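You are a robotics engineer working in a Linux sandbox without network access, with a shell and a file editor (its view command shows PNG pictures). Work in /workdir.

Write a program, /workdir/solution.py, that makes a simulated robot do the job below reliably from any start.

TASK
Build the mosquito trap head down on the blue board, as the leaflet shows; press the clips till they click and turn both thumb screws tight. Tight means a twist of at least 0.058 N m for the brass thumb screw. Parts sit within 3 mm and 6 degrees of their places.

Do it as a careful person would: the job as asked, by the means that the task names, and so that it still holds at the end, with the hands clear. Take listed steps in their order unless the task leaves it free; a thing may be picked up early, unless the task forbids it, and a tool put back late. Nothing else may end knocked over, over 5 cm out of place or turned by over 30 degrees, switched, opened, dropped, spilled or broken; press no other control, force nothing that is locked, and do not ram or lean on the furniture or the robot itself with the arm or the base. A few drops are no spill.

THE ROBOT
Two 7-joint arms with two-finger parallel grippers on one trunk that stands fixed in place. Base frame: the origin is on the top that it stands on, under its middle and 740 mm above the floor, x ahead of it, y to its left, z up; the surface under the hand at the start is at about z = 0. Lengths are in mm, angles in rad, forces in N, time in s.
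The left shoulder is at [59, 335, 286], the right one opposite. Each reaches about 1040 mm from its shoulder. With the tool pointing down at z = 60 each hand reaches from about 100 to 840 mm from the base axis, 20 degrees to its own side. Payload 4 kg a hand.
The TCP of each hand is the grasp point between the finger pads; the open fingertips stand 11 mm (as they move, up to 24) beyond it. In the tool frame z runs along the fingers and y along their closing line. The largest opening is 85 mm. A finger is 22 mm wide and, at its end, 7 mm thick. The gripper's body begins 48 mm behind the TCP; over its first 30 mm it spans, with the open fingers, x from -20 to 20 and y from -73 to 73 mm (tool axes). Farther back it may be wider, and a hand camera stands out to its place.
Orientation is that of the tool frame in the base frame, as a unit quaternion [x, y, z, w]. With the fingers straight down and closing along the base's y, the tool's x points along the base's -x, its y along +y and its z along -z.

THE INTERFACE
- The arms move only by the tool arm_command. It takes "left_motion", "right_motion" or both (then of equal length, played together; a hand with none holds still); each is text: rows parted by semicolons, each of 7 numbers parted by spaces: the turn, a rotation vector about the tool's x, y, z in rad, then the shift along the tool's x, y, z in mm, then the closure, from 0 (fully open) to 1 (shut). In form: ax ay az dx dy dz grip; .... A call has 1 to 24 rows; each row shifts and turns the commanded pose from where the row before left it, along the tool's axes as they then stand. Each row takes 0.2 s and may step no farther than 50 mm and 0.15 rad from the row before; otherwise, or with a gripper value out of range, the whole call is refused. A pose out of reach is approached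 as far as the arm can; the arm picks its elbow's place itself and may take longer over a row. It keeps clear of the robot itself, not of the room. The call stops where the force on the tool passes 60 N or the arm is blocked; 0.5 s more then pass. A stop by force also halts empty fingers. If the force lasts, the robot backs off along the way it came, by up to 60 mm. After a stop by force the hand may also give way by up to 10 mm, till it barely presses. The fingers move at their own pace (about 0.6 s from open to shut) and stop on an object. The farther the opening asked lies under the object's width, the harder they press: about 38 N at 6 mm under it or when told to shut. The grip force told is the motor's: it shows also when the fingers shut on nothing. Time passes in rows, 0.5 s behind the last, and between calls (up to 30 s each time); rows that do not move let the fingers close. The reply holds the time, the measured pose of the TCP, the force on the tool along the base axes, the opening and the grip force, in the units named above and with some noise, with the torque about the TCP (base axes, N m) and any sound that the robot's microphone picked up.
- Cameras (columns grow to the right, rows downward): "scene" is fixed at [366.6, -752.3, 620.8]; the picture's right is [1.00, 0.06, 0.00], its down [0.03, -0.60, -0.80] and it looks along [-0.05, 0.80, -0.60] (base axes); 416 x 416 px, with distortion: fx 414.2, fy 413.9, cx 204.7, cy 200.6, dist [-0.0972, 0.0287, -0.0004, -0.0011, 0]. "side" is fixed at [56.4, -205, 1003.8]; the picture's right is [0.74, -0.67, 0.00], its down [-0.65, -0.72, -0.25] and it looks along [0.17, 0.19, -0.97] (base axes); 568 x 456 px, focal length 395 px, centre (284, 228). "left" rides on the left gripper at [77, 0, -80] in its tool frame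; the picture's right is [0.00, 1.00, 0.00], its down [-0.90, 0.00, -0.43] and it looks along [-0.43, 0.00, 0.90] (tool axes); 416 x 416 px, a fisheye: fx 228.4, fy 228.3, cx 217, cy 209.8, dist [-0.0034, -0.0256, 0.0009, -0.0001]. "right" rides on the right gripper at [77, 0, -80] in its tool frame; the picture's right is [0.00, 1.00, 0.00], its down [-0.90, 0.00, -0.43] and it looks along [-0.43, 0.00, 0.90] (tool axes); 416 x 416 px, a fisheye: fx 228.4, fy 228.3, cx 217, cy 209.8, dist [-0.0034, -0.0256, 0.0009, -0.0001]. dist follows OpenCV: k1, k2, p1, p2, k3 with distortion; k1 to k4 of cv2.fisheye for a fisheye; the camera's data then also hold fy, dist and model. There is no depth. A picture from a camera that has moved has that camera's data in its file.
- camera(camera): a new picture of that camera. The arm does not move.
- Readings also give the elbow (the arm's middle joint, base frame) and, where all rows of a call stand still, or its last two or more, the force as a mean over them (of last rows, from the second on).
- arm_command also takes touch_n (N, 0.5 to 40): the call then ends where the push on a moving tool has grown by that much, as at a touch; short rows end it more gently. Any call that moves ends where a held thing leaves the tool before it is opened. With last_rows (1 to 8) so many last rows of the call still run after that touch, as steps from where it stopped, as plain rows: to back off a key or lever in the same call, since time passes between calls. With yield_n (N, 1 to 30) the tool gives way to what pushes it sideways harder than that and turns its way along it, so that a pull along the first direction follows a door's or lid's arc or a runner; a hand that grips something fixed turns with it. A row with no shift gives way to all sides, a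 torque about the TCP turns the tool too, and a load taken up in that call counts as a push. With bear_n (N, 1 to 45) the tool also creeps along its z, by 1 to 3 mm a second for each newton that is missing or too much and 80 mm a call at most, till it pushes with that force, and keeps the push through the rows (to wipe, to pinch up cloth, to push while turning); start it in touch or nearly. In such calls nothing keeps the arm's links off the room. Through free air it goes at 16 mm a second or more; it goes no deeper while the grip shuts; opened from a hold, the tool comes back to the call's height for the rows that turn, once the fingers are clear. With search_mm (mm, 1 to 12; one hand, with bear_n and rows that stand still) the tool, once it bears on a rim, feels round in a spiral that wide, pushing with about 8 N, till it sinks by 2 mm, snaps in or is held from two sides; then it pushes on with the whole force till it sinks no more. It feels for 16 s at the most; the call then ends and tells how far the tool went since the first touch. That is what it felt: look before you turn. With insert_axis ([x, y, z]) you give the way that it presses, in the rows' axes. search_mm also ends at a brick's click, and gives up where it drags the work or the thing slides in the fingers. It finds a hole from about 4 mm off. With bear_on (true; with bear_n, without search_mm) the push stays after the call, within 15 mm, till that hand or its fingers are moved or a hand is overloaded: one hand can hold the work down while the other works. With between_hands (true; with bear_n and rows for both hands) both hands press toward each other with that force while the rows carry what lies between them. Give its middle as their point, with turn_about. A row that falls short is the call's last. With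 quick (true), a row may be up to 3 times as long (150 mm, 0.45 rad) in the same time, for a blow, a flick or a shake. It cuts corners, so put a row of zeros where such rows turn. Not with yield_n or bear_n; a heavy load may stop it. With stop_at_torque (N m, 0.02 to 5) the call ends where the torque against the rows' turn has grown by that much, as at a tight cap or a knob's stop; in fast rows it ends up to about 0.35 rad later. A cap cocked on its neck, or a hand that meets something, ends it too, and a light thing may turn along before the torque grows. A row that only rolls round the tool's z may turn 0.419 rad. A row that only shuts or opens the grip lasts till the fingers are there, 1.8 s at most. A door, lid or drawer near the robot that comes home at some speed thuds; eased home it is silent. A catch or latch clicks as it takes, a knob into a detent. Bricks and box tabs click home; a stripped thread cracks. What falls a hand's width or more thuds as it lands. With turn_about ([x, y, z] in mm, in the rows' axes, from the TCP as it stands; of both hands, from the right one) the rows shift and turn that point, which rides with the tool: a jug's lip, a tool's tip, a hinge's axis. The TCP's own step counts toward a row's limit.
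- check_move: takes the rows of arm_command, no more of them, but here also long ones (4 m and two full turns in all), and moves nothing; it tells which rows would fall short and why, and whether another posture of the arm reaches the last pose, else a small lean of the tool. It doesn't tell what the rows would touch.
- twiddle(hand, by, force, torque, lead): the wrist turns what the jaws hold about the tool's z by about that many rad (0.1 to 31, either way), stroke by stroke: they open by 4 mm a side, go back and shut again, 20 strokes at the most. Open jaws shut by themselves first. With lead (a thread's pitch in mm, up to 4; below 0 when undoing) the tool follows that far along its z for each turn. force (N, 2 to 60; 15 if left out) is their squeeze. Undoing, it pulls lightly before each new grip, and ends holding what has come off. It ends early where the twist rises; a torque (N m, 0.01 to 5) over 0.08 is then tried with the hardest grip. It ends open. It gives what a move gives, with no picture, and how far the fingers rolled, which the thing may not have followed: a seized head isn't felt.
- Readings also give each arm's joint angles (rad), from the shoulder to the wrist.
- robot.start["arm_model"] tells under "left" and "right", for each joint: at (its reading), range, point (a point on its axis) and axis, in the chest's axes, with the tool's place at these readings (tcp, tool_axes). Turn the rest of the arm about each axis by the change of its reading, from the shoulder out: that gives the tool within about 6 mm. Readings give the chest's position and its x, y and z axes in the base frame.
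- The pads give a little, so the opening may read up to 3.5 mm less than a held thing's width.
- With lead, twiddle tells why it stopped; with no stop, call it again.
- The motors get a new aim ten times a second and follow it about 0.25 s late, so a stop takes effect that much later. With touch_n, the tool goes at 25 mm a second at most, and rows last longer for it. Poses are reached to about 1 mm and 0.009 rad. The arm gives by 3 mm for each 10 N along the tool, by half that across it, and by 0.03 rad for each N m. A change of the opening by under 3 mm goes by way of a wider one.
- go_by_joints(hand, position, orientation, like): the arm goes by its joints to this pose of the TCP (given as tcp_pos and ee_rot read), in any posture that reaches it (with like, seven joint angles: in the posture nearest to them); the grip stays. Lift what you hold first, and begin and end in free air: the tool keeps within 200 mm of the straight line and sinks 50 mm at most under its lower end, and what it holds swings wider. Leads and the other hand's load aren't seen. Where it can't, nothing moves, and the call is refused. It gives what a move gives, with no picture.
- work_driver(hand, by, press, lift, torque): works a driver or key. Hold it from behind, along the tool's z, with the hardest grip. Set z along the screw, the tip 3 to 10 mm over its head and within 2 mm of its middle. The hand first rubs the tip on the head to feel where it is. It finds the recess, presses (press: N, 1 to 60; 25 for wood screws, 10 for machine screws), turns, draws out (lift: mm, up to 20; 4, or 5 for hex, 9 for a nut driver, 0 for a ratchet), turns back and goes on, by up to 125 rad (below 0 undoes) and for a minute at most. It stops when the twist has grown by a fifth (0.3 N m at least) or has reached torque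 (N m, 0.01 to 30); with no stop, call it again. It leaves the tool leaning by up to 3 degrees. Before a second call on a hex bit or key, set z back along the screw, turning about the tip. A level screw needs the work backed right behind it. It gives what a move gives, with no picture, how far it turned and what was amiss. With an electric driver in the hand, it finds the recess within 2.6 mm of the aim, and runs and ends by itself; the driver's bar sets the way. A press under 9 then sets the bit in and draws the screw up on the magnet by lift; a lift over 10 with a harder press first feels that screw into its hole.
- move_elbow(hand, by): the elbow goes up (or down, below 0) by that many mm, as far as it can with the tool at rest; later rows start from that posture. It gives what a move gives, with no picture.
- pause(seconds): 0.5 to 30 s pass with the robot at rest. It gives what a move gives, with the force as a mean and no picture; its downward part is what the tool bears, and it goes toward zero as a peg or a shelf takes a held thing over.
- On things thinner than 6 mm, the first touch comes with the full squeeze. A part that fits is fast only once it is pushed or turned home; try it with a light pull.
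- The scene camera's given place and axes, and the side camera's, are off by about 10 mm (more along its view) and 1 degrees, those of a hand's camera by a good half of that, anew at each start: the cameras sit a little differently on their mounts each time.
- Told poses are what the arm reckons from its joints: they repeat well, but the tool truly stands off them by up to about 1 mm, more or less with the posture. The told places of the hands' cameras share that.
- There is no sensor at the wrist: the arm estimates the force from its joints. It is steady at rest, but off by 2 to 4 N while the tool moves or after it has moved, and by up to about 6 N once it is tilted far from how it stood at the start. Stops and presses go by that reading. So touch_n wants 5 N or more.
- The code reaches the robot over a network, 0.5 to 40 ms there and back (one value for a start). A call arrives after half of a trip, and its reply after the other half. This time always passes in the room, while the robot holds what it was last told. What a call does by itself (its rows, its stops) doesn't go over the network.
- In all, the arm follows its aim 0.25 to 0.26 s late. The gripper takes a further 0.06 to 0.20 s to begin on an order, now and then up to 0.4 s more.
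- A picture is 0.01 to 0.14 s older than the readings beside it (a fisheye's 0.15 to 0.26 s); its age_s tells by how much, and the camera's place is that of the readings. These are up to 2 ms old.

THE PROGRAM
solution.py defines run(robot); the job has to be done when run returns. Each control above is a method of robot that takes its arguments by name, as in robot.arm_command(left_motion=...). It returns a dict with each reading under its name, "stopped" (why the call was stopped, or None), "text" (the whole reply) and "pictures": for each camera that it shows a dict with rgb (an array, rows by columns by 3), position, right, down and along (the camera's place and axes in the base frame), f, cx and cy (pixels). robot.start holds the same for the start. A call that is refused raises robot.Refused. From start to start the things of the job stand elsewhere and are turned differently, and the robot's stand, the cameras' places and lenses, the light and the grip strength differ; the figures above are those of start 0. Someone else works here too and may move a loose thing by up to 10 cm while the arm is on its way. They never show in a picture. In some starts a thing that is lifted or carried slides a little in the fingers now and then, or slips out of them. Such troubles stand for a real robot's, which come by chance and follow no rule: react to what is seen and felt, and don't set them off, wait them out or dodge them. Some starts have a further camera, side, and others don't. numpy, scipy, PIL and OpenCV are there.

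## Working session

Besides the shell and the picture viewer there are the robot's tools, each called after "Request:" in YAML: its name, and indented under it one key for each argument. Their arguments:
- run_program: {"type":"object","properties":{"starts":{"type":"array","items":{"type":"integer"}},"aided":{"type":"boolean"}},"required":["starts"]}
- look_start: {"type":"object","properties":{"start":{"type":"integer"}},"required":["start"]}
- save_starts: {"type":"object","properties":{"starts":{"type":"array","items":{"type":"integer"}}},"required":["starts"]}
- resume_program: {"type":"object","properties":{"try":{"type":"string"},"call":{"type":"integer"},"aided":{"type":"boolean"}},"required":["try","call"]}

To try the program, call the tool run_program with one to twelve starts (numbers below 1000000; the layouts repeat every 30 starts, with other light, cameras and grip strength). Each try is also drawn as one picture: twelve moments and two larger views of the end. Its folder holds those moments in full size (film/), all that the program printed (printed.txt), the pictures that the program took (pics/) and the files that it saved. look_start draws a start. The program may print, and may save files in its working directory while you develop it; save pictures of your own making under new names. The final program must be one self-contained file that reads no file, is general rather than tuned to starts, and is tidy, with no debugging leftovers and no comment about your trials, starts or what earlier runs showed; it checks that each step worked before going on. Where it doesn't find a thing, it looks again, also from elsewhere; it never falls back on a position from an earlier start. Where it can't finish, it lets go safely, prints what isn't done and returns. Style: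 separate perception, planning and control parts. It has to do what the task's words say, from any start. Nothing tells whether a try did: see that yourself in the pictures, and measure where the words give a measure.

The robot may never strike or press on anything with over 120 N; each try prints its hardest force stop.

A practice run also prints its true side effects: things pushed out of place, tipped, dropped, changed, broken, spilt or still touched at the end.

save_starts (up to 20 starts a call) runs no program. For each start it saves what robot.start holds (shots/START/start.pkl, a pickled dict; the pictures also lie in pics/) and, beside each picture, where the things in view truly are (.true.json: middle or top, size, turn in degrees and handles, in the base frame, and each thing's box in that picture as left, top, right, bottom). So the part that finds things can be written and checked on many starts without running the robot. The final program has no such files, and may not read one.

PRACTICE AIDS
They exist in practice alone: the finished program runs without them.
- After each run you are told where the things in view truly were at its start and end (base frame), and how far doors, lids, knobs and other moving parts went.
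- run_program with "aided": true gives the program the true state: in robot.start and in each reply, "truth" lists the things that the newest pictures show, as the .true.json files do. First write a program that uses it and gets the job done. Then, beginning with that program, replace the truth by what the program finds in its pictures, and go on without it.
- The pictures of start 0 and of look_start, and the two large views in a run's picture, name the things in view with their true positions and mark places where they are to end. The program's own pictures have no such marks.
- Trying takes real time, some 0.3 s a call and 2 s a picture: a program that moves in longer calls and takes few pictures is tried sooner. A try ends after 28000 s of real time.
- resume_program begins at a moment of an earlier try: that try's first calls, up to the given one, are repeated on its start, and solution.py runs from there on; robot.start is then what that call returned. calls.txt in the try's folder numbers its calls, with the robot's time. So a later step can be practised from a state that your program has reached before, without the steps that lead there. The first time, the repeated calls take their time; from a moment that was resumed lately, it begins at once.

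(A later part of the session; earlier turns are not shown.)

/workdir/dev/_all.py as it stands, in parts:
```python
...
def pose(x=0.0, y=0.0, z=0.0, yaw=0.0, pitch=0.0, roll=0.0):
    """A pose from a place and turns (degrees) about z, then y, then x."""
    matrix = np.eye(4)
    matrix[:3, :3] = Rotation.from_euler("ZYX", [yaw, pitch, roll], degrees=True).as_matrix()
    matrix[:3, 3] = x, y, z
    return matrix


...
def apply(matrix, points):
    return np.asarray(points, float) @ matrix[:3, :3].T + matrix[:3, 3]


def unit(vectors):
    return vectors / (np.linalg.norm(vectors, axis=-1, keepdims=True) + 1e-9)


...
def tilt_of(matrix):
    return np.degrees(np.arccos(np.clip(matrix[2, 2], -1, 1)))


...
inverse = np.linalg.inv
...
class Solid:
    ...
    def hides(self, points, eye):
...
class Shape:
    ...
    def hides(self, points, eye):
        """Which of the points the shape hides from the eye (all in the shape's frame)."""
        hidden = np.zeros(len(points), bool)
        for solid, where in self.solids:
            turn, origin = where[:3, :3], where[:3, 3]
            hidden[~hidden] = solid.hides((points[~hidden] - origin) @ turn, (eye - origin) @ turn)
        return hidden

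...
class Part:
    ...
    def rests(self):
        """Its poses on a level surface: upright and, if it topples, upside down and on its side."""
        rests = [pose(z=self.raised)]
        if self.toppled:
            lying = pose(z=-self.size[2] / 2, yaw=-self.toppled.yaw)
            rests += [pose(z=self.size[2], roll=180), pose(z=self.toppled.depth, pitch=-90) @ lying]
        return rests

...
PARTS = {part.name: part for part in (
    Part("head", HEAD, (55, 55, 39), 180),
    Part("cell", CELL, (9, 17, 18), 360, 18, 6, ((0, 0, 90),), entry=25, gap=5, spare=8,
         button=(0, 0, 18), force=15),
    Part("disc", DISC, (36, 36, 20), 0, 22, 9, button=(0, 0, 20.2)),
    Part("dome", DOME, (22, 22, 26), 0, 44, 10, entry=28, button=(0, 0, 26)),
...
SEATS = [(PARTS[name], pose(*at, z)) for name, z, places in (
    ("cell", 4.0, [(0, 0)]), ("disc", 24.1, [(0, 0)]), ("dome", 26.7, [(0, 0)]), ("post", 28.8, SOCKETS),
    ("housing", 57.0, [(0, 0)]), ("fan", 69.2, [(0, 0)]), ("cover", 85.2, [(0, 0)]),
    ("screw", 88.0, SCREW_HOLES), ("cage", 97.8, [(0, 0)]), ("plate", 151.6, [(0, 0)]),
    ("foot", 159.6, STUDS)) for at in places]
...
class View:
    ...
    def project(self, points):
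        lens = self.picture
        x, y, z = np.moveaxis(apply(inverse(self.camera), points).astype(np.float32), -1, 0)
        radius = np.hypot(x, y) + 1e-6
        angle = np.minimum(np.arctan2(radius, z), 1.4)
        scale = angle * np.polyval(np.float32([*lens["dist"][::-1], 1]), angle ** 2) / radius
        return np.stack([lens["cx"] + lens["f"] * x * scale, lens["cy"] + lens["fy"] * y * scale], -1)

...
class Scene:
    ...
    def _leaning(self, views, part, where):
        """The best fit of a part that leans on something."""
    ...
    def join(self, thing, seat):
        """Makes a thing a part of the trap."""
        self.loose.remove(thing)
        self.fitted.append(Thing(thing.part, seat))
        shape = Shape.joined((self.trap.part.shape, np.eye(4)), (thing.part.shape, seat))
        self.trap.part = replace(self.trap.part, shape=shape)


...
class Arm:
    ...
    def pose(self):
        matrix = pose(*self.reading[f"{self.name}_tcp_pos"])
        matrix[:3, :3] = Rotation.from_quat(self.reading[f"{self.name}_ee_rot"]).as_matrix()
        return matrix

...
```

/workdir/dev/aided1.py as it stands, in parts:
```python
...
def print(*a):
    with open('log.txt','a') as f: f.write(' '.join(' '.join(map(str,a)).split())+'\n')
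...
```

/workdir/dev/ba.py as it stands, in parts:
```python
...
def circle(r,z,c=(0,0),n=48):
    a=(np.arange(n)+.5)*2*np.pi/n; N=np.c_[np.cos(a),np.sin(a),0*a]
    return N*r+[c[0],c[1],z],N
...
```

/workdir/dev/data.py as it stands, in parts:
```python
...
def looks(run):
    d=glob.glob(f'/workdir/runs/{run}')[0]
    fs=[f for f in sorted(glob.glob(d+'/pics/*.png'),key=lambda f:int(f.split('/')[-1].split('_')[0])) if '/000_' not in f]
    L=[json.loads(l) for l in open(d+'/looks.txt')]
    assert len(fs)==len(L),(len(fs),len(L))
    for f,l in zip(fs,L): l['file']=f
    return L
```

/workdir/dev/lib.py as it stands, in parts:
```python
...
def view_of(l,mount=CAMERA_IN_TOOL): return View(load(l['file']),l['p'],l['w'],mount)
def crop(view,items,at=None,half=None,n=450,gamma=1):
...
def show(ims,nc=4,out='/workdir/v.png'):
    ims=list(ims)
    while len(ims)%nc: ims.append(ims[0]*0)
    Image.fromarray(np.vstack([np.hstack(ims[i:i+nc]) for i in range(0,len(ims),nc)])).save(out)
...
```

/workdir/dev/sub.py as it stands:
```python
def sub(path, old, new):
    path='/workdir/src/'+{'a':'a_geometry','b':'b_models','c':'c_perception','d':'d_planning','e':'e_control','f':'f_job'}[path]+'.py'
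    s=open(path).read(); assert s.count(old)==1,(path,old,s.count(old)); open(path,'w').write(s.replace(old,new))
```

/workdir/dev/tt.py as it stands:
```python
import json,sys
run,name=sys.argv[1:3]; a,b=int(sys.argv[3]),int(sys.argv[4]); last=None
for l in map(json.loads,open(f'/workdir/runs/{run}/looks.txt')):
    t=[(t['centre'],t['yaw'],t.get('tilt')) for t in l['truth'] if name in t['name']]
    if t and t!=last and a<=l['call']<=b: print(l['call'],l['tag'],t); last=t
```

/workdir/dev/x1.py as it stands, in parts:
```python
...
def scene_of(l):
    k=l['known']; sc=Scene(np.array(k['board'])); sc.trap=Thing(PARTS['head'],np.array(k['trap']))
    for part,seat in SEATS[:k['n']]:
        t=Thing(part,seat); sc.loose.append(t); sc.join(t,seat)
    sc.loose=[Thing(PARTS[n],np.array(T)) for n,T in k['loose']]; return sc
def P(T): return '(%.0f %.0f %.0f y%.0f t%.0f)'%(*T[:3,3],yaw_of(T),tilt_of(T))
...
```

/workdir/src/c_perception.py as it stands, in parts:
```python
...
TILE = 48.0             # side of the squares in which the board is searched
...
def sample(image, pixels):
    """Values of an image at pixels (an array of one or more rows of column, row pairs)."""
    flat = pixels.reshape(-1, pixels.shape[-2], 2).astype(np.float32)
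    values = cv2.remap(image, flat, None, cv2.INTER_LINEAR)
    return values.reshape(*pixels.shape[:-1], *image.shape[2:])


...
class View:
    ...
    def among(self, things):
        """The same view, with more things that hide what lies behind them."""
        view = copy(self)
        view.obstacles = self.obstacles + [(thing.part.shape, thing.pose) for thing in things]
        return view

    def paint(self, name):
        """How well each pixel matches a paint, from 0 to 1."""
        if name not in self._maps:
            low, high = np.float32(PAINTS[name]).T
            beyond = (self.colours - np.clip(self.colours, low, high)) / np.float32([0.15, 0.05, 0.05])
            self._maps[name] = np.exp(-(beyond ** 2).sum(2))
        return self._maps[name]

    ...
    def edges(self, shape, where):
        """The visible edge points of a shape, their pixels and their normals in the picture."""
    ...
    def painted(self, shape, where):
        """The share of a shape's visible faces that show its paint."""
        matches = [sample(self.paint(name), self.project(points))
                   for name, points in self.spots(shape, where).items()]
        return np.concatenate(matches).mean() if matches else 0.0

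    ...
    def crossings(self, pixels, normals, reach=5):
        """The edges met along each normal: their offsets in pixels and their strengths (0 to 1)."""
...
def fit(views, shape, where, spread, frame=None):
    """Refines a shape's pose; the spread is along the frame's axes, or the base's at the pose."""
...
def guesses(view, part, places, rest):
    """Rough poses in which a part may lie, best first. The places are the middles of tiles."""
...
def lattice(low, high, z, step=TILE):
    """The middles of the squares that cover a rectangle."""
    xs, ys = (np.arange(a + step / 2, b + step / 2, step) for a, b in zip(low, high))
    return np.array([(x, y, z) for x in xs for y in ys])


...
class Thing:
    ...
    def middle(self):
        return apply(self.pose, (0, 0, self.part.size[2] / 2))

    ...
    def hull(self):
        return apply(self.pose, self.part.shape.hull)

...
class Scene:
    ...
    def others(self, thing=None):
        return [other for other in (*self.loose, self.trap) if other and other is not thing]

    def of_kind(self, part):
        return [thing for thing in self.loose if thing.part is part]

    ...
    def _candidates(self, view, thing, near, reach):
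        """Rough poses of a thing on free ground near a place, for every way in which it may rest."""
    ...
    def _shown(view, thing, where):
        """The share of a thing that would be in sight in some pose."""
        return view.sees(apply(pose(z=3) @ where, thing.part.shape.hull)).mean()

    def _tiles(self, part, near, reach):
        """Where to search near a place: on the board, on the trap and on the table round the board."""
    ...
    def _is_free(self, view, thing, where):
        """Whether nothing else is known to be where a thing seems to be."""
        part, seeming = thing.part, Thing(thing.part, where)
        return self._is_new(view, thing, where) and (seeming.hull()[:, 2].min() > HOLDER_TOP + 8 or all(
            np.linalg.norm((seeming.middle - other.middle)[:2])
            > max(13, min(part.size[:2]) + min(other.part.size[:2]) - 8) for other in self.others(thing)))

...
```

Request:
run_program:
  starts: [0,1,4]
  aided: true

```text
start 0: the program ran to its end; ended at 798 s after 543 calls; force stops 0; side effects: none; picture: runs/029_start0/film.png
truly, at the start (base frame, mm): small square fan middle [360.0, 312.0, 20.0], turned -90.0 degrees; funnel cover middle [280.0, -238.0, 42.0], turned -90.0 degrees; lithium cell middle [248.0, 152.0, 21.0], turned -90.0 degrees; round led disc middle [330.0, 169.0, 22.0], turned -90.0 degrees; purple light dome middle [470.0, 42.0, 25.0], turned -90.0 degrees; side post middle [265.0, 232.0, 30.0], turned -90.0 degrees; side post middle [265.0, 277.0, 30.0], turned -90.0 degrees; fan housing middle [445.0, 212.0, 31.0], turned -90.0 degrees; brass thumb screw middle [475.0, -18.0, 31.0], turned -90.0 degrees; brass thumb screw middle [475.0, -68.0, 31.0], turned -90.0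 degrees; grey catch cage middle [435.0, -178.0, 41.0], turned -90.0 degrees; studded bottom plate middle [435.0, -321.0, 22.0], turned -90.0 degrees; rubber foot middle [238.0, -333.0, 19.0], turned -90.0 degrees; rubber foot middle [272.0, -369.0, 19.0], turned -90.0 degrees; rubber foot middle [306.0, -333.0, 19.0], turned -90.0 degrees; rubber foot middle [340.0, -369.0, 19.0], turned -90.0 degrees
truly, at the end (base frame, mm): small square fan middle [301.0, -79.0, 89.0], turned -91.0 degrees; funnel cover middle [301.0, -79.0, 125.0], turned -91.0 degrees; lithium cell middle [300.0, -78.0, 26.0], turned -90.0 degrees; round led disc middle [300.0, -78.0, 46.0], turned -90.0 degrees; purple light dome middle [300.0, -78.0, 52.0], turned -90.0 degrees; side post middle [300.0, -124.0, 59.0], turned -91.0 degrees; side post middle [300.0, -32.0, 59.0], turned -91.0 degrees; fan housing middle [300.0, -78.0, 88.0], turned -91.0 degrees; brass thumb screw middle [342.0, -38.0, 117.0], turned -100.0 degrees; brass thumb screw middle [259.0, -119.0, 117.0], turned -106.0 degrees; grey catch cage middle [301.0, -79.0, 139.0], turned -91.0 degrees; studded bottom plate middle [301.0, -79.0, 173.0], turned -91.0 degrees; rubber foot middle [263.0, -115.0, 178.0], turned -92.0 degrees; rubber foot middle [264.0, -41.0, 178.0], turned -90.0 degrees; rubber foot middle [337.0, -116.0, 178.0], turned -90.0 degrees; rubber foot middle [338.0, -42.0, 178.0], turned -92.0 degrees
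screw: it slipped out of the fingers
foot: it slipped out of the fingers
The trap is built.

start 1: the program ran to its end; ended at 772 s after 530 calls; force stops 0; side effects: none; picture: runs/029_start1/film.png
truly, at the start (base frame, mm): small square fan middle [360.0, 312.0, 20.0], turned -90.0 degrees; funnel cover middle [280.0, -238.0, 42.0], turned -90.0 degrees; lithium cell middle [248.0, 152.0, 21.0], turned -90.0 degrees; round led disc middle [330.0, 169.0, 22.0], turned -90.0 degrees; purple light dome middle [470.0, 42.0, 25.0], turned -90.0 degrees; side post middle [265.0, 232.0, 30.0], turned -90.0 degrees; side post middle [265.0, 277.0, 30.0], turned -90.0 degrees; fan housing middle [445.0, 212.0, 31.0], turned -90.0 degrees; brass thumb screw middle [475.0, -18.0, 31.0], turned -90.0 degrees; brass thumb screw middle [475.0, -68.0, 31.0], turned -90.0 degrees; grey catch cage middle [435.0, -178.0, 41.0], turned -90.0 degrees; studded bottom plate middle [435.0, -321.0, 22.0], turned -90.0 degrees; rubber foot middle [238.0, -333.0, 19.0], turned -90.0 degrees; rubber foot middle [272.0, -369.0, 19.0], turned -90.0 degrees; rubber foot middle [306.0, -333.0, 19.0], turned -90.0 degrees; rubber foot middle [340.0, -369.0, 19.0], turned -90.0 degrees
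truly, at the end (base frame, mm): small square fan middle [301.0, -78.0, 89.0], turned -90.0 degrees; funnel cover middle [300.0, -78.0, 125.0], turned -89.0 degrees; lithium cell middle [300.0, -78.0, 26.0], turned -89.0 degrees; round led disc middle [300.0, -78.0, 46.0], turned -91.0 degrees; purple light dome middle [300.0, -78.0, 52.0], turned -91.0 degrees; side post middle [301.0, -124.0, 59.0], turned -90.0 degrees; side post middle [300.0, -32.0, 59.0], turned -90.0 degrees; fan housing middle [300.0, -78.0, 88.0], turned -89.0 degrees; brass thumb screw middle [341.0, -36.0, 117.0], turned -92.0 degrees; brass thumb screw middle [259.0, -119.0, 117.0], turned -96.0 degrees; grey catch cage middle [300.0, -78.0, 139.0], turned -89.0 degrees; studded bottom plate middle [300.0, -78.0, 173.0], turned -89.0 degrees; rubber foot middle [263.0, -115.0, 178.0], turned -89.0 degrees; rubber foot middle [262.0, -41.0, 178.0], turned -88.0 degrees; rubber foot middle [337.0, -114.0, 178.0], turned -88.0 degrees; rubber foot middle [336.0, -40.0, 178.0], turned -91.0 degrees
disc: it slipped out of the fingers
plate: it slipped out of the fingers
The trap is built.

start 4: the program ran to its end; ended at 746 s after 470 calls; force stops 0; side effects: none; picture: runs/029_start4/film.png
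truly, at the start (base frame, mm): small square fan middle [360.0, 312.0, 20.0], turned -90.0 degrees; funnel cover middle [280.0, -238.0, 42.0], turned -90.0 degrees; lithium cell middle [248.0, 152.0, 21.0], turned -90.0 degrees; round led disc middle [330.0, 169.0, 22.0], turned -90.0 degrees; purple light dome middle [470.0, 42.0, 25.0], turned -90.0 degrees; side post middle [265.0, 232.0, 30.0], turned -90.0 degrees; side post middle [265.0, 277.0, 30.0], turned -90.0 degrees; fan housing middle [445.0, 212.0, 31.0], turned -90.0 degrees; brass thumb screw middle [475.0, -18.0, 31.0], turned -90.0 degrees; brass thumb screw middle [475.0, -68.0, 31.0], turned -90.0 degrees; grey catch cage middle [435.0, -178.0, 41.0], turned -90.0 degrees; studded bottom plate middle [435.0, -321.0, 22.0], turned -90.0 degrees; rubber foot middle [238.0, -333.0, 19.0], turned -90.0 degrees; rubber foot middle [272.0, -369.0, 19.0], turned -90.0 degrees; rubber foot middle [306.0, -333.0, 19.0], turned -90.0 degrees; rubber foot middle [340.0, -369.0, 19.0], turned -90.0 degrees
truly, at the end (base frame, mm): small square fan middle [300.0, -78.0, 89.0], turned -90.0 degrees; funnel cover middle [301.0, -79.0, 125.0], turned -91.0 degrees; lithium cell middle [300.0, -78.0, 26.0], turned -90.0 degrees; round led disc middle [300.0, -78.0, 46.0], turned -91.0 degrees; purple light dome middle [300.0, -78.0, 52.0], turned -90.0 degrees; side post middle [300.0, -124.0, 59.0], turned -90.0 degrees; side post middle [301.0, -32.0, 59.0], turned -90.0 degrees; fan housing middle [300.0, -78.0, 88.0], turned -91.0 degrees; brass thumb screw middle [475.0, -18.0, 31.0], turned -90.0 degrees; brass thumb screw middle [452.0, -82.0, 19.0], turned 175.0 degrees; grey catch cage middle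 [428.0, -152.0, 41.0], turned -95.0 degrees; studded bottom plate middle [435.0, -321.0, 22.0], turned -90.0 degrees; rubber foot middle [238.0, -333.0, 19.0], turned -90.0 degrees; rubber foot middle [272.0, -369.0, 19.0], turned -90.0 degrees; rubber foot middle [306.0, -333.0, 19.0], turned -90.0 degrees; rubber foot middle [340.0, -369.0, 19.0], turned -90.0 degrees
fan: it slipped out of the fingers
screw: it slipped out of the fingers
screw: the fingers met something on the way down
screw: the screw is nowhere to be seen
screw: the screw is nowhere to be seen
screw: the fingers met something on the way down
screw: the fingers met something on the way down
Not finished: the screw could not be fitted. Still to fit: screw, screw, cage, plate, foot, foot, foot, foot.
```

```bash
cd /workdir/dev; python sm.py 29 50; grep -ho " j [-0-9.]* [-0-9.]*" ../runs/029_start*/log.txt | awk '{if($2<a)a=$2; if($2>b)b=$2; if(c==""||$3<c)c=$3; if($3>d)d=$3} END{print a,b,c,d}'
```

```text
===== 029_start0
  screw | !! INJECT drop screw 0.15 (476.5 -19.1 73.0 y0.0 t0.3)
  screw | !! set_down it slipped out of the fingers
  screw | -- propose (472.0 -18.5 14.4 y0.2 t2.9) 0.49/0.59; 1.3s
  screw | -- examine (474.1 -18.4 10.6 y0.1 t0.0) (474.2 -18.4 10.6 y0.1 t1.0) 0.58/0.61; 1.7s
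  screw | #312 LOOK set_down
  screw | #316 LOOK set_down
  screw | #320 LOOK set_down
  foot | !! INJECT drop foot 0.4 (245.4 -260.2 135.2 y0.1 t0.0)
  foot | !! set_down it slipped out of the fingers
  foot | #414 641.8 r use go_by_joints (424.6 -304.3 260.0 | 0 0 0) F [-2.9 1.6 0.5] w 15.7 j -0.426 0.244
  foot | -- propose (244.6 -260.8 12.8 y-0.1 t0.9) 0.55/0.68; 4.3s
  foot | -- examine (243.7 -259.4 8.9 y-0.0 t0.0) (243.7 -259.4 8.9 y-0.0 t0.3) 0.58/0.64; 1.7s
  foot | -- choose side -1 w16 pick [ 252. -263. 38. -30. 30. 0.] place [ 268. -119. 204. -30. 30. 0.] 0.6s
===== 029_start1
  disc | !! INJECT drop disc 0.15 (327.4 144.5 70.6 y0.5 t0.0)
  disc | !! set_down it slipped out of the fingers
  disc | -- propose (328.7 144.6 10.0 y0.2 t0.9) 0.80/0.84; 0.4s
  disc | -- examine (327.0 144.8 12.1 y1.4 t0.0) (327.0 144.8 12.1 y1.4 t0.8) 0.66/0.70; 0.6s
  housing | FIT in_fingers housing (300.8 -76.3 83.1 y0.2 t1.0) d [ 0.3 0.6 -7.2] n209 q0.79
  screw | FIT in_fingers screw (343.5 -38.2 115.7 y-0.7 t2.2) d [ 1.4 -0.2 -3.5] n55 q0.47
  cage | FIT in_fingers cage (300.8 -77.3 122.6 y0.3 t0.3) d [ 0.2 0. -3. ] n212 q0.49
  plate | !! INJECT drop plate 0.15 (424.4 -301.4 68.2 y-0.2 t0.2)
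  plate | !! set_down it slipped out of the fingers
  plate | #376 590.8 r use go_by_joints (427.9 -308.2 259.8 | -0 -0 0) F [-0.8 0.7 0.8] w 35.7 j -0.469 0.257
  plate | -- propose (422.8 -300.9 12.2 y0.2 t0.5) 0.69/0.74; 2.6s
  plate | -- examine (423.1 -301.0 12.0 y0.1 t0.0) (423.1 -301.0 12.0 y0.1 t0.3) 0.70/0.74; 1.7s
===== 029_start4
  cell | FIT check cell (249.7 155.1 12.0 y-0.8 t0.2) d [-0.6 2.5 -0. ] n71 q0.12
  cell | -- propose (250.4 156.0 12.6 y179.3 t0.1) 0.52/0.65; 0.9s
  cell | -- examine (250.5 182.2 13.3 y-1.2 t0.0) (250.5 182.2 13.3 y-1.2 t0.6) 0.64/0.67; 0.8s
  fan | !! INJECT drop fan 0.15 (353.2 263.2 50.0 y-0.0 t0.2)
  fan | !! set_down it slipped out of the fingers
  fan | -- propose (353.4 263.1 11.1 y1.7 t0.4) 0.51/0.55; 0.7s
  fan | -- examine (352.2 263.1 12.6 y2.1 t0.0) (352.2 263.1 12.6 y2.1 t0.4) 0.55/0.57; 2.2s
  screw | !! INJECT drop screw 0.15 (451.5 -74.0 120.4 y-0.1 t0.0)
  screw | !! set_down it slipped out of the fingers
  screw | -- propose (474.4 -19.7 14.5 y0.2 t2.5) 0.52/0.63; 1.3s
  screw | -- examine (447.1 -102.2 39.8 y4.6 t168.9) (445.0 -100.7 39.9 y2.5 t162.6) 0.41/0.44; 2.5s
  screw | -- choose side -1 w14 STAGED pick [ 461. -114. 36. -38. 34. 4.] place [322. 74. 38. 0. -45. 0.] 5.7s
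  screw | FIT check screw (441.9 -92.9 39.9 y5.3 t169.0) d [-5.2 9.4 0.1] n54 q0.26
  screw | -- propose (473.6 -20.1 15.3 y0.1 t2.7) 0.56/0.65; 1.8s
  screw | -- examine (445.5 -98.8 42.4 y-0.9 t164.2) (445.5 -98.8 42.4 y-0.9 t164.2) 0.43/0.48; 2.6s
  screw | -- choose side -1 w14 STAGED pick [460. -87. 38. 34. 34. -15.] place [344. 149. 38. 30. -45. 0.] 5.8s
  screw | FIT check screw (444.9 -99.7 42.4 y-1.8 t164.1) d [-0.7 -0.9 -0.1] n55 q0.30
  screw | -- propose (474.2 -19.9 15.0 y0.2 t2.0) 0.45/0.57; 1.7s
  screw | -- examine REFUTED (447.5 -93.4 45.1 y5.0 t159.9) 0.41/0.44; 2.4s
  screw | -- propose (474.1 -20.0 15.1 y0.1 t2.2) 0.57/0.67; 1.7s
  screw | -- examine REFUTED (445.2 -95.5 44.0 y1.9 t163.2) 0.43/0.47; 2.6s
  screw | -- propose (499.3 -12.7 46.4 y-0.0 t179.0) 0.33/0.49; 1.9s
  screw | -- examine REFUTED (473.0 -21.3 9.7 y0.1 t5.8) 0.58/0.66; 1.9s
  screw | -- propose (483.5 -26.4 45.0 y-0.1 t178.9) 0.36/0.53; 1.6s
  screw | -- examine (447.2 -94.0 45.3 y4.6 t158.9) (447.2 -94.0 45.3 y4.6 t158.9) 0.39/0.45; 2.6s
  screw | -- choose side -1 w14 STAGED pick [ 457. -110. 44. -58. 24. -1.] place [322. 74. 38. -0. -45. 0.] 4.3s
  screw | FIT check screw (448.2 -92.2 45.1 y2.2 t159.0) d [ 1. 1.8 -0.1] n54 q0.41
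  screw | !! pick the fingers met something on the way down
  screw | -- propose (474.5 -20.6 15.5 y0.1 t2.1) 0.51/0.61; 1.7s
  screw | -- examine REFUTED (446.6 -91.5 35.8 y0.9 t160.2) 0.38/0.43; 2.2s
  screw | -- propose none 1.7s
  screw | -- propose (462.5 -24.6 14.1 y0.0 t0.8) 0.38/0.49; 2.1s
  screw | -- examine REFUTED (452.6 -81.6 29.9 y-88.2 t133.5) 0.37/0.40; 2.3s
  screw | -- propose (464.7 -8.6 15.1 y0.0 t0.6) 0.31/0.40; 1.8s
  screw | -- examine REFUTED (479.7 -21.1 15.9 y0.9 t7.6) 0.54/0.59; 2.3s
  screw | -- propose none 0.9s
  screw | -- propose none 1.5s
  screw | -- propose none 1.0s
  screw | -- propose none 0.7s
  screw | -- propose none 0.9s
  screw | !! hunt the screw is nowhere to be seen
  screw | -- propose none 2.0s
  screw | -- propose (452.6 -94.6 47.2 y0.1 t178.3) 0.26/0.30; 1.8s
  screw | -- examine REFUTED (450.0 -85.9 42.4 y11.5 t150.4) 0.42/0.44; 2.9s
  screw | -- propose (465.0 -15.5 14.2 y-0.1 t2.8) 0.32/0.42; 1.6s
  screw | -- examine REFUTED (477.2 -14.2 14.4 y0.8 t7.9) 0.55/0.63; 2.4s
  screw | -- propose none 0.9s
  screw | -- propose none 1.8s
  screw | -- propose none 1.0s
  screw | -- propose (494.3 -11.1 45.0 y-0.0 t179.7) 0.41/0.55; 2.0s
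  ... 67
-0.878 1.234 0.145 1.225
```

```bash
cd /workdir/dev; cat tr.py; cat data.py | head -30; grep -n "LOOK hunt\|-- examine\|-- propose\|INJECT" ../runs/029_start4/log.txt | sed -n 12,30p; python tt.py 029_start4 screw 200 330
```

```text
# montage of hunt views with the true thing's place: tr.py run name first count
from lib import *
import sys
run,name=sys.argv[1:3]; first=int(sys.argv[3]); cnt=int(sys.argv[4]); ims=[]
for l in [l for l in looks(run) if l['call']>=first][:cnt]:
    v=view_of(l,np.array(l['mount'])); T=[t for t in l['truth'] if name in t['name']]
    if len(sys.argv)>5: p=np.array(eval(sys.argv[5]),float)
    else: p=np.array(T[0]['centre'] if T else [300,0,20],float)
    u=v.project(p[None])[0]; h=float(os.environ.get('H',50)); n=int(os.environ.get('N',220)); K=n/2/h
    im=cv2.warpAffine(v.picture['rgb'],np.array([[K,0,n/2-K*u[0]],[0,K,n/2-K*u[1]]]),(n,n),flags=cv2.INTER_CUBIC)
    cv2.putText(im,'%d %s'%(l['call'],l['tag'][:8]),(2,12),0,.4,(255,255,0)); ims.append(im)
if T: print({k:T[0][k] for k in T[0] if k!='box'})
show(ims,min(6,len(ims)))
"pictures of aided runs with their tags and truth"
import glob,json,numpy as np
from geo import load
def looks(run):
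    d=glob.glob(f'/workdir/runs/{run}')[0]
    fs=[f for f in sorted(glob.glob(d+'/pics/*.png'),key=lambda f:int(f.split('/')[-1].split('_')[0])) if '/000_' not in f]
    L=[json.loads(l) for l in open(d+'/looks.txt')]
    assert len(fs)==len(L),(len(fs),len(L))
    for f,l in zip(fs,L): l['file']=f
    return L
354:!! INJECT drop screw 0.15 (451.5 -74.0 120.4 y-0.1 t0.0)
362:#293 LOOK hunt
363:-- propose (474.4 -19.7 14.5 y0.2 t2.5) 0.52/0.63; 1.3s
365:#295 LOOK hunt
367:#297 LOOK hunt
368:-- examine (447.1 -102.2 39.8 y4.6 t168.9) (445.0 -100.7 39.9 y2.5 t162.6) 0.41/0.44; 2.5s
380:#307 LOOK hunt
381:-- propose (473.6 -20.1 15.3 y0.1 t2.7) 0.56/0.65; 1.8s
383:#309 LOOK hunt
385:#311 LOOK hunt
386:-- examine (445.5 -98.8 42.4 y-0.9 t164.2) (445.5 -98.8 42.4 y-0.9 t164.2) 0.43/0.48; 2.6s
395:#319 LOOK hunt
396:-- propose (474.2 -19.9 15.0 y0.2 t2.0) 0.45/0.57; 1.7s
398:#321 LOOK hunt
400:#323 LOOK hunt
401:-- examine REFUTED (447.5 -93.4 45.1 y5.0 t159.9) 0.41/0.44; 2.4s
403:#325 LOOK hunt
404:-- propose (474.1 -20.0 15.1 y0.1 t2.2) 0.57/0.67; 1.7s
406:#327 LOOK hunt
212 look_at_trap [([475.0, -18.0, 31.0], -90.0, 0), ([475.0, -68.0, 31.0], -90.0, 0)]
293 hunt [([475.0, -18.0, 31.0], -90.0, 0), ([451.0, -93.0, 19.0], -170.0, 90)]
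304 approach [([475.0, -18.0, 31.0], -90.0, 0), ([451.0, -93.0, 19.0], -169.0, 90)]
307 hunt [([475.0, -18.0, 31.0], -90.0, 0), ([450.0, -89.0, 19.0], -111.0, 85)]
316 approach [([475.0, -18.0, 31.0], -90.0, 0), ([451.0, -89.0, 19.0], -172.0, 89)]
319 hunt [([475.0, -18.0, 31.0], -90.0, 0), ([451.0, -89.0, 19.0], -175.0, 90)]
```

```bash
cd /workdir/dev; H=30 N=260 python tr.py 029_start4 screw 293 6 "(451,-92,19)"
```

```text
{'name': 'brass thumb screw', 'centre': [475.0, -18.0, 31.0], 'size': [14.0, 14.0, 34.0], 'yaw': -90.0, 'tilt': 0, 'foot_top_z': [14.0, 48.0]}
```

View /workdir/v.png

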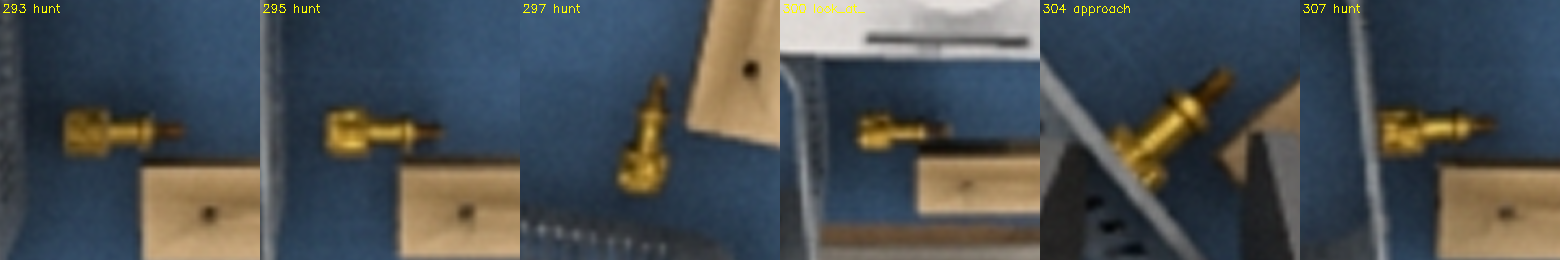

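```bash
cd /workdir/dev; cat > x3.py <<'EOF'
from lib import *
from x1 import scene_of,P
import sys
L={l['call']:l for l in looks('029_start4')}
sc=scene_of(L[295]); part=PARTS['screw']; print([(t.part.name,P(t.pose)) for t in sc.loose]); print([(t['name'],t['centre']) for t in L[295]['truth'] if 'cage' in t['name']])
thing=min(sc.of_kind(part),key=lambda t:t.middle[1])
V=[view_of(L[c],np.array(L[c]['mount'])).among(sc.others(thing)) for c in (293,295,297)]
for v in V:
    C=sc._candidates(v,thing,np.array([451,-93]),TILE); print([P(c) for c in C])
    print('  raw',[P(g) for g in islice(guesses(v,part,sc._tiles(part,np.array([451,-93]),TILE)[0],part.rests[2]),5)])
for yaw in range(0,360,90):
    T=pose(451,-93,12,yaw)@part.rests[2]; f=fit(V[1:],part.shape,T,(2.5,2.5,1.5,1,1,5)); print(yaw,P(f.pose),f.quality,f.sureness,sc._is_free(V[1],thing,T),sc._shown(V[1],thing,T))
EOF
python x3.py
```

```text
[('foot', '(273 -369 12 y0 t0)'), ('foot', '(239 -333 12 y0 t0)'), ('foot', '(307 -333 12 y0 t0)'), ('foot', '(340 -369 12 y0 t0)'), ('plate', '(435 -322 12 y-0 t0)'), ('cage', '(436 -179 12 y-0 t0)'), ('screw', '(475 -68 14 y-0 t0)'), ('screw', '(476 -16 14 y-0 t0)')]
[('grey catch cage', [435.0, -178.0, 41.0])]
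['(445 -103 14 y0 t0)', '(447 -89 14 y0 t0)', '(440 -97 14 y0 t0)', '(450 -103 46 y0 t180)', '(453 -92 46 y0 t180)', '(456 -108 46 y0 t180)', '(456 -75 19 y83 t90)', '(456 -133 19 y-83 t90)', '(444 -88 19 y111 t90)']
  raw ['(456 -75 19 y83 t90)', '(456 -133 19 y-83 t90)', '(444 -88 19 y111 t90)', '(487 -92 19 y0 t90)', '(440 -132 19 y-111 t90)']
['(442 -105 14 y0 t0)', '(405 -132 14 y0 t0)', '(447 -97 14 y0 t0)', '(450 -105 46 y0 t180)', '(453 -97 46 y0 t180)', '(453 -89 46 y0 t180)', '(477 -116 19 y-28 t90)', '(487 -92 19 y0 t90)', '(456 -75 19 y83 t90)']
  raw ['(477 -116 19 y-28 t90)', '(487 -92 19 y0 t90)', '(456 -75 19 y83 t90)', '(456 -133 19 y-83 t90)', '(425 -100 19 y166 t90)']
['(447 -94 14 y0 t0)', '(453 -87 14 y0 t0)', '(445 -87 14 y0 t0)', '(450 -103 46 y0 t180)', '(456 -92 46 y0 t180)', '(453 -84 46 y0 t180)', '(483 -92 19 y0 t90)', '(452 -79 19 y83 t90)', '(464 -90 19 y55 t90)']
  raw ['(483 -92 19 y0 t90)', '(452 -79 19 y83 t90)', '(464 -90 19 y55 t90)', '(429 -123 19 y-138 t90)', '(440 -128 19 y-111 t90)']
0 (477 -99 18 y-172 t90) 0.1152261514886862 0.10066917157369928 True 1.0
90 (451 -76 18 y-11 t90) 0.34620373657220566 0.29473310360599725 True 1.0
180 (431 -95 19 y176 t90) 0.2020257279259557 0.14837964055895944 True 1.0
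270 (453 -110 20 y-96 t90) 0.15803516323090935 0.13949056402598572 True 1.0
```

```bash
cd /workdir/dev; cat >> x3.py <<'EOF'
T=pose(451,-93,12,90)@part.rests[2]; ims=[]
for v in V:
    f=fit([v],part.shape,T,(2.5,2.5,1.5,1,1,5)); print(P(f.pose),f.quality,f.sureness,v.painted(part.shape,f.pose),f.points); ims.append(crop(v,[(part.shape,f.pose)],n=400))
f=fit(V[1:],part.shape,T,(2.5,2.5,1.5,1,1,5)); ims.append(crop(V[2],[(part.shape,f.pose)],n=400))
show(ims)
EOF
python x3.py | tail -3
```

```text
(451 -76 19 y-99 t90) 0.4688599007368954 0.39515731922960895 0.6250351 42
(451 -77 19 y71 t90) 0.2996937322625542 0.2486830552611555 0.4770943 42
(451 -75 18 y-88 t90) 0.3631689289819022 0.26654031584956667 0.6688283 45
```

View /workdir/v.png

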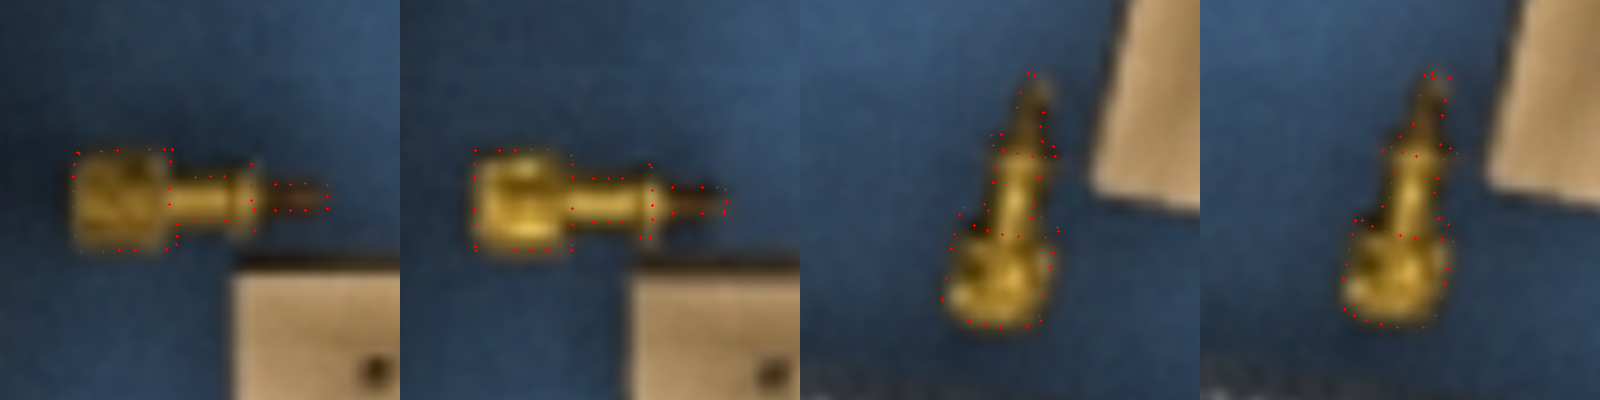

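```bash
cd /workdir/dev; cat > e2.py <<'EOF'
from sub import sub
sub('c','''        rgb = picture["rgb"].astype(np.float32)
        fine = cv2.GaussianBlur(cv2.resize(rgb, None, fx=2, fy=2, interpolation=cv2.INTER_CUBIC), (0, 0), 1.0)
        dx, dy = (cv2.Sobel(fine, cv2.CV_32F, k, 1 - k) / 4 for k in (1, 0))
        self.gradients = np.dstack([(dx * dx - dy * dy).mean(2), (2 * dx * dy).mean(2)])
        red, green''','''        rgb = picture["rgb"].astype(np.float32)
        red, green''')
sub('c','''        self._maps = {}

''','''        # Brass is as dark as the board along its outline, but much yellower.
        yellow = YG * np.clip(-self.colours[..., 2] - Y0, 0, YW) * (self.colours[..., 1] > 0.2)
        fine = cv2.resize(np.dstack([rgb, yellow]), None, fx=2, fy=2, interpolation=cv2.INTER_CUBIC)
        dx, dy = (cv2.Sobel(cv2.GaussianBlur(fine, (0, 0), 1), cv2.CV_32F, k, 1 - k) / 4 for k in (1, 0))
        self.gradients = np.dstack([(dx * dx - dy * dy).sum(2), (2 * dx * dy).sum(2)]) / 3
        self._maps = {}

''')
sub('c','TILE = 48.0 ','YG, Y0, YW = 0, 0, 0\nTILE = 48.0 ')
EOF
python e2.py; cat > x4.py <<'EOF'
from lib import *
import _all
from x1 import scene_of,P
L={l['call']:l for l in looks('029_start4')}
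sc=scene_of(L[295]); part=PARTS['screw']
thing=min(sc.of_kind(part),key=lambda t:t.middle[1])
v=view_of(L[297],np.array(L[297]['mount'])); u=v.project(np.array([[451,-98,19.]]))[0].round().astype(int)
print(v.colours[u[1],u[0]-10:u[0]+11].T)
for Y in ((0,0,0),(100,0.3,0.5),(200,0.3,0.3),(100,0.0,0.6),(150,0.65,0.3)):
  _all.YG,_all.Y0,_all.YW=Y; print(Y)
  for pair in ((295,297),(309,311),(321,323)):
    V=[view_of(L[c],np.array(L[c]['mount'])).among(sc.others(thing)) for c in pair]
    C=[c for v in V for c in sc._candidates(v,thing,np.array([451,-93]),TILE)]
    F=[fit(V,part.shape,c,(2.5,2.5,1.5,1,1,5)) for c in C]
    out=[max([f for f in F if abs(tilt_of(f.pose)-t)<30],key=lambda f:f.sureness) for t in (0,90,180)]
    out.append(sc._leaning(V,part,max(F,key=lambda f:f.sureness).pose))
    print('  ',' | '.join('%s %.2f/%.2f'%(P(f.pose),f.sureness,f.quality) for f in out))
EOF
python x4.py
```

```text
[[-0.29 -0.31 -0.33 -0.36 -0.39 -0.4  -0.39 -0.34 -0.18  0.11  0.31  0.25  0.05 -0.16 -0.31 -0.42 -0.46 -0.44 -0.39 -0.37 -0.38]
 [ 0.09  0.1   0.12  0.18  0.28  0.42  0.53  0.6   0.63  0.63  0.62  0.63  0.64  0.6   0.49  0.35  0.21  0.12  0.07  0.06  0.06]
 [-0.01 -0.   -0.02 -0.09 -0.24 -0.49 -0.81 -1.18 -1.4  -1.28 -1.13 -1.18 -1.21 -0.99 -0.64 -0.33 -0.13 -0.05 -0.04 -0.03 -0.02]]
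(0, 0, 0)
   (447 -93 14 y0 t1) 0.24/0.28 | (452 -76 18 y-81 t90) 0.29/0.35 | (450 -104 44 y-0 t179) 0.35/0.39 | (447 -102 40 y5 t169) 0.36/0.45
   (448 -93 13 y0 t0) 0.20/0.23 | (444 -75 18 y-70 t90) 0.28/0.33 | (453 -102 45 y-0 t180) 0.34/0.36 | (446 -99 42 y-1 t164) 0.43/0.48
   (450 -90 17 y0 t1) 0.20/0.23 | (445 -76 18 y-76 t90) 0.32/0.36 | (451 -100 45 y-0 t179) 0.32/0.35 | (449 -103 34 y-3 t162) 0.32/0.36
(100, 0.3, 0.5)
   (448 -95 13 y0 t0) 0.27/0.29 | (451 -77 18 y-72 t90) 0.27/0.35 | (450 -104 44 y0 t179) 0.30/0.39 | (445 -99 42 y5 t164) 0.45/0.49
   (449 -95 12 y0 t1) 0.23/0.30 | (449 -72 20 y93 t90) 0.28/0.35 | (453 -102 44 y-0 t180) 0.36/0.39 | (445 -94 50 y5 t162) 0.42/0.47
   (450 -97 13 y-0 t1) 0.20/0.23 | (445 -76 18 y-78 t90) 0.34/0.42 | (452 -101 46 y0 t179) 0.38/0.43 | (448 -96 39 y5 t163) 0.47/0.52
(200, 0.3, 0.3)
   (448 -95 13 y-0 t0) 0.25/0.30 | (452 -77 17 y-90 t90) 0.32/0.40 | (451 -104 44 y0 t179) 0.31/0.39 | (450 -77 26 y-45 t111) 0.38/0.42
   (449 -95 11 y-0 t1) 0.28/0.35 | (445 -75 18 y-77 t90) 0.33/0.41 | (453 -101 44 y0 t180) 0.39/0.44 | (446 -97 43 y4 t164) 0.41/0.45
   (451 -93 15 y0 t0) 0.31/0.33 | (446 -75 18 y-75 t90) 0.42/0.46 | (452 -100 45 y0 t179) 0.38/0.44 | (450 -74 18 y-2 t94) 0.47/0.52
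(100, 0.0, 0.6)
   (449 -94 13 y0 t1) 0.28/0.33 | (452 -76 17 y-91 t90) 0.32/0.39 | (451 -104 44 y-0 t180) 0.26/0.34 | (449 -77 27 y-48 t113) 0.39/0.43
   (448 -93 15 y0 t0) 0.26/0.28 | (449 -72 19 y96 t90) 0.31/0.39 | (453 -102 44 y-0 t180) 0.35/0.42 | (448 -89 41 y3 t153) 0.40/0.46
   (451 -91 16 y0 t1) 0.28/0.30 | (445 -75 18 y-73 t90) 0.37/0.44 | (451 -100 46 y0 t179) 0.36/0.40 | (448 -84 33 y-83 t140) 0.40/0.47
(150, 0.65, 0.3)
   (447 -94 13 y0 t0) 0.27/0.30 | (452 -76 17 y-88 t90) 0.27/0.34 | (450 -104 44 y0 t179) 0.33/0.37 | (446 -103 37 y1 t166) 0.41/0.47
   (447 -93 13 y0 t0) 0.21/0.23 | (449 -72 19 y83 t90) 0.28/0.36 | (451 -102 46 y0 t180) 0.36/0.38 | (446 -99 42 y4 t165) 0.52/0.54
   (450 -90 17 y0 t1) 0.17/0.23 | (446 -75 18 y-82 t90) 0.28/0.37 | (452 -100 46 y0 t180) 0.35/0.38 | (446 -95 41 y6 t160) 0.45/0.48
```

```bash
cd /workdir/dev; cat > e3.py <<'EOF'
from sub import sub
sub('c','''        # Brass is as dark as the board along its outline, but much yellower.
        yellow = YG * np.clip(-self.colours[..., 2] - Y0, 0, YW) * (self.colours[..., 1] > 0.2)
        fine = cv2.resize(np.dstack([rgb, yellow]), None, fx=2, fy=2, interpolation=cv2.INTER_CUBIC)
        dx, dy = (cv2.Sobel(cv2.GaussianBlur(fine, (0, 0), 1), cv2.CV_32F, k, 1 - k) / 4 for k in (1, 0))
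        self.gradients = np.dstack([(dx * dx - dy * dy).sum(2), (2 * dx * dy).sum(2)]) / 3
''','')
sub('c','''        red, green, blue''','''        fine = cv2.resize(rgb, None, fx=2, fy=2, interpolation=cv2.INTER_CUBIC)
        dx, dy = (cv2.Sobel(cv2.GaussianBlur(fine, (0, 0), 1), cv2.CV_32F, k, 1 - k) / 4 for k in (1, 0))
        self.gradients = np.dstack([(dx * dx - dy * dy).mean(2), (2 * dx * dy).mean(2)])
        red, green, blue''')
sub('c','YG, Y0, YW = 0, 0, 0\n','')
EOF
python e3.py; cat > x4.py <<'EOF'
from lib import *
from x1 import scene_of,P
def overlap(view,shape,where,name='brass'):
    middle=apply(where,shape.hull.mean(0)); eye=view.camera[:3,3]
    points=lattice((-25,-25),(25,25),0,1.5)@view.camera[:3,:3].T+middle+25*unit(middle-eye)
    back=inverse(where); covered=shape.hides(apply(back,points),apply(back,eye))
    shown=sample(view.paint(name),view.project(points))
    return (shown*covered).sum()/np.maximum(shown,covered).sum()
if __name__=='__main__':
  L={l['call']:l for l in looks('029_start4')}
  sc=scene_of(L[295]); part=PARTS['screw']
  thing=min(sc.of_kind(part),key=lambda t:t.middle[1])
  for pair in ((295,297),(309,311),(321,323)):
    V=[view_of(L[c],np.array(L[c]['mount'])).among(sc.others(thing)) for c in pair]
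    C=[c for v in V for c in sc._candidates(v,thing,np.array([451,-93]),TILE)]
    F=[fit(V,part.shape,c,(2.5,2.5,1.5,1,1,5)) for c in C]
    out=[max([f for f in F if abs(tilt_of(f.pose)-t)<30],key=lambda f:f.sureness) for t in (0,90,180)]
    out.append(sc._leaning(V,part,max(F,key=lambda f:f.sureness).pose))
    print('  ',' | '.join('%s %.2f/%.2f %s'%(P(f.pose),f.sureness,f.quality,np.array([overlap(v,part.shape,f.pose) for v in V])) for f in out))
  for run in ('027_start2','027_start5','027_start9','027_start3'):
    for l in looks(run):
        if l['tag']!='approach': continue
        sc=scene_of(l)
        if SEATS[len(sc.fitted)][0] is not part: continue
        v=view_of(l,np.array(l['mount'])); t=min(sc.of_kind(part),key=lambda t:np.linalg.norm(t.middle[:2]-l['p'][:2]))
        f=fit([v.among(sc.others(t))],part.shape,t.pose,(2.5,2.5,1.5,1,1,5)); print(run,f.sureness,overlap(v,part.shape,f.pose))
EOF
python x4.py
```

```text
   (447 -93 14 y0 t1) 0.24/0.28 [0.24 0.56] | (452 -76 18 y-81 t90) 0.29/0.35 [0.7  0.72] | (450 -104 44 y-0 t179) 0.35/0.39 [0.49 0.57] | (447 -102 40 y5 t169) 0.36/0.45 [0.5  0.61]
   (448 -93 13 y0 t0) 0.20/0.23 [0.3 0.6] | (444 -75 18 y-70 t90) 0.28/0.33 [0.56 0.56] | (453 -102 45 y-0 t180) 0.34/0.36 [0.37 0.45] | (446 -99 42 y-1 t164) 0.43/0.48 [0.52 0.53]
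   (450 -90 17 y0 t1) 0.20/0.23 [0.2  0.58] | (445 -76 18 y-76 t90) 0.32/0.36 [0.51 0.61] | (451 -100 45 y-0 t179) 0.32/0.35 [0.48 0.62] | (449 -103 34 y-3 t162) 0.32/0.36 [0.46 0.59]
027_start2 0.5290885082048309 0.86809844
027_start2 0.579759825653553 0.8430127
027_start5 0.5406761217787502 0.8456809
027_start5 0.5687364735251469 0.8221745
027_start9 0.4792282603658708 0.83448863
027_start9 0.5459006908685707 0.82096285
027_start3 0.5462998136493734 0.83214647
027_start3 0.4834911067402224 0.84331477
```

```bash
cd /workdir/dev; cat > x5.py <<'EOF'
from lib import *
from x1 import scene_of,P
def wcrop(view,shape,T,n=400):
    pts,uv,nr=view.edges(shape,T); off,st=view.crossings(uv,nr); w=st*np.exp(-.5*(off/.8)**2); k=w.argmax(1); W=w.max(1)
    c=(uv.min(0)+uv.max(0))/2; half=(uv.max(0)-uv.min(0)).max()/2+6; K=n/2/half; M=np.array([[K,0,n/2-K*c[0]],[0,K,n/2-K*c[1]]])
    im=cv2.warpAffine((255*(view.picture['rgb']/255.)**.7).astype(np.uint8),M,(n,n),flags=cv2.INTER_CUBIC)
    for u,d,ww,o,s in zip(uv,nr,W,off,st):
        p=M@[*u,1]; cv2.circle(im,tuple(np.round(p).astype(int).tolist()),3,(255,0,0) if ww<.3 else (0,255,0),-1)
        for oo in o[(s>.4)&(abs(o)<3)]: cv2.line(im,tuple(np.round(p).astype(int).tolist()),tuple(np.round(M@[*(u+oo*d),1]).astype(int).tolist()),(255,255,255),1)
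    return im
if __name__=='__main__':
    L={l['call']:l for l in looks('029_start4')}; part=PARTS['screw']
    V=[view_of(L[c],np.array(L[c]['mount'])) for c in (293,295,297,304)]
    T=pose(451,-93,12,90)@part.rests[2]
    show([wcrop(v,part.shape,fit([v],part.shape,T,(2.5,2.5,1.5,1,1,5)).pose) for v in V])
EOF
python x5.py
```

```text
(no output)
```

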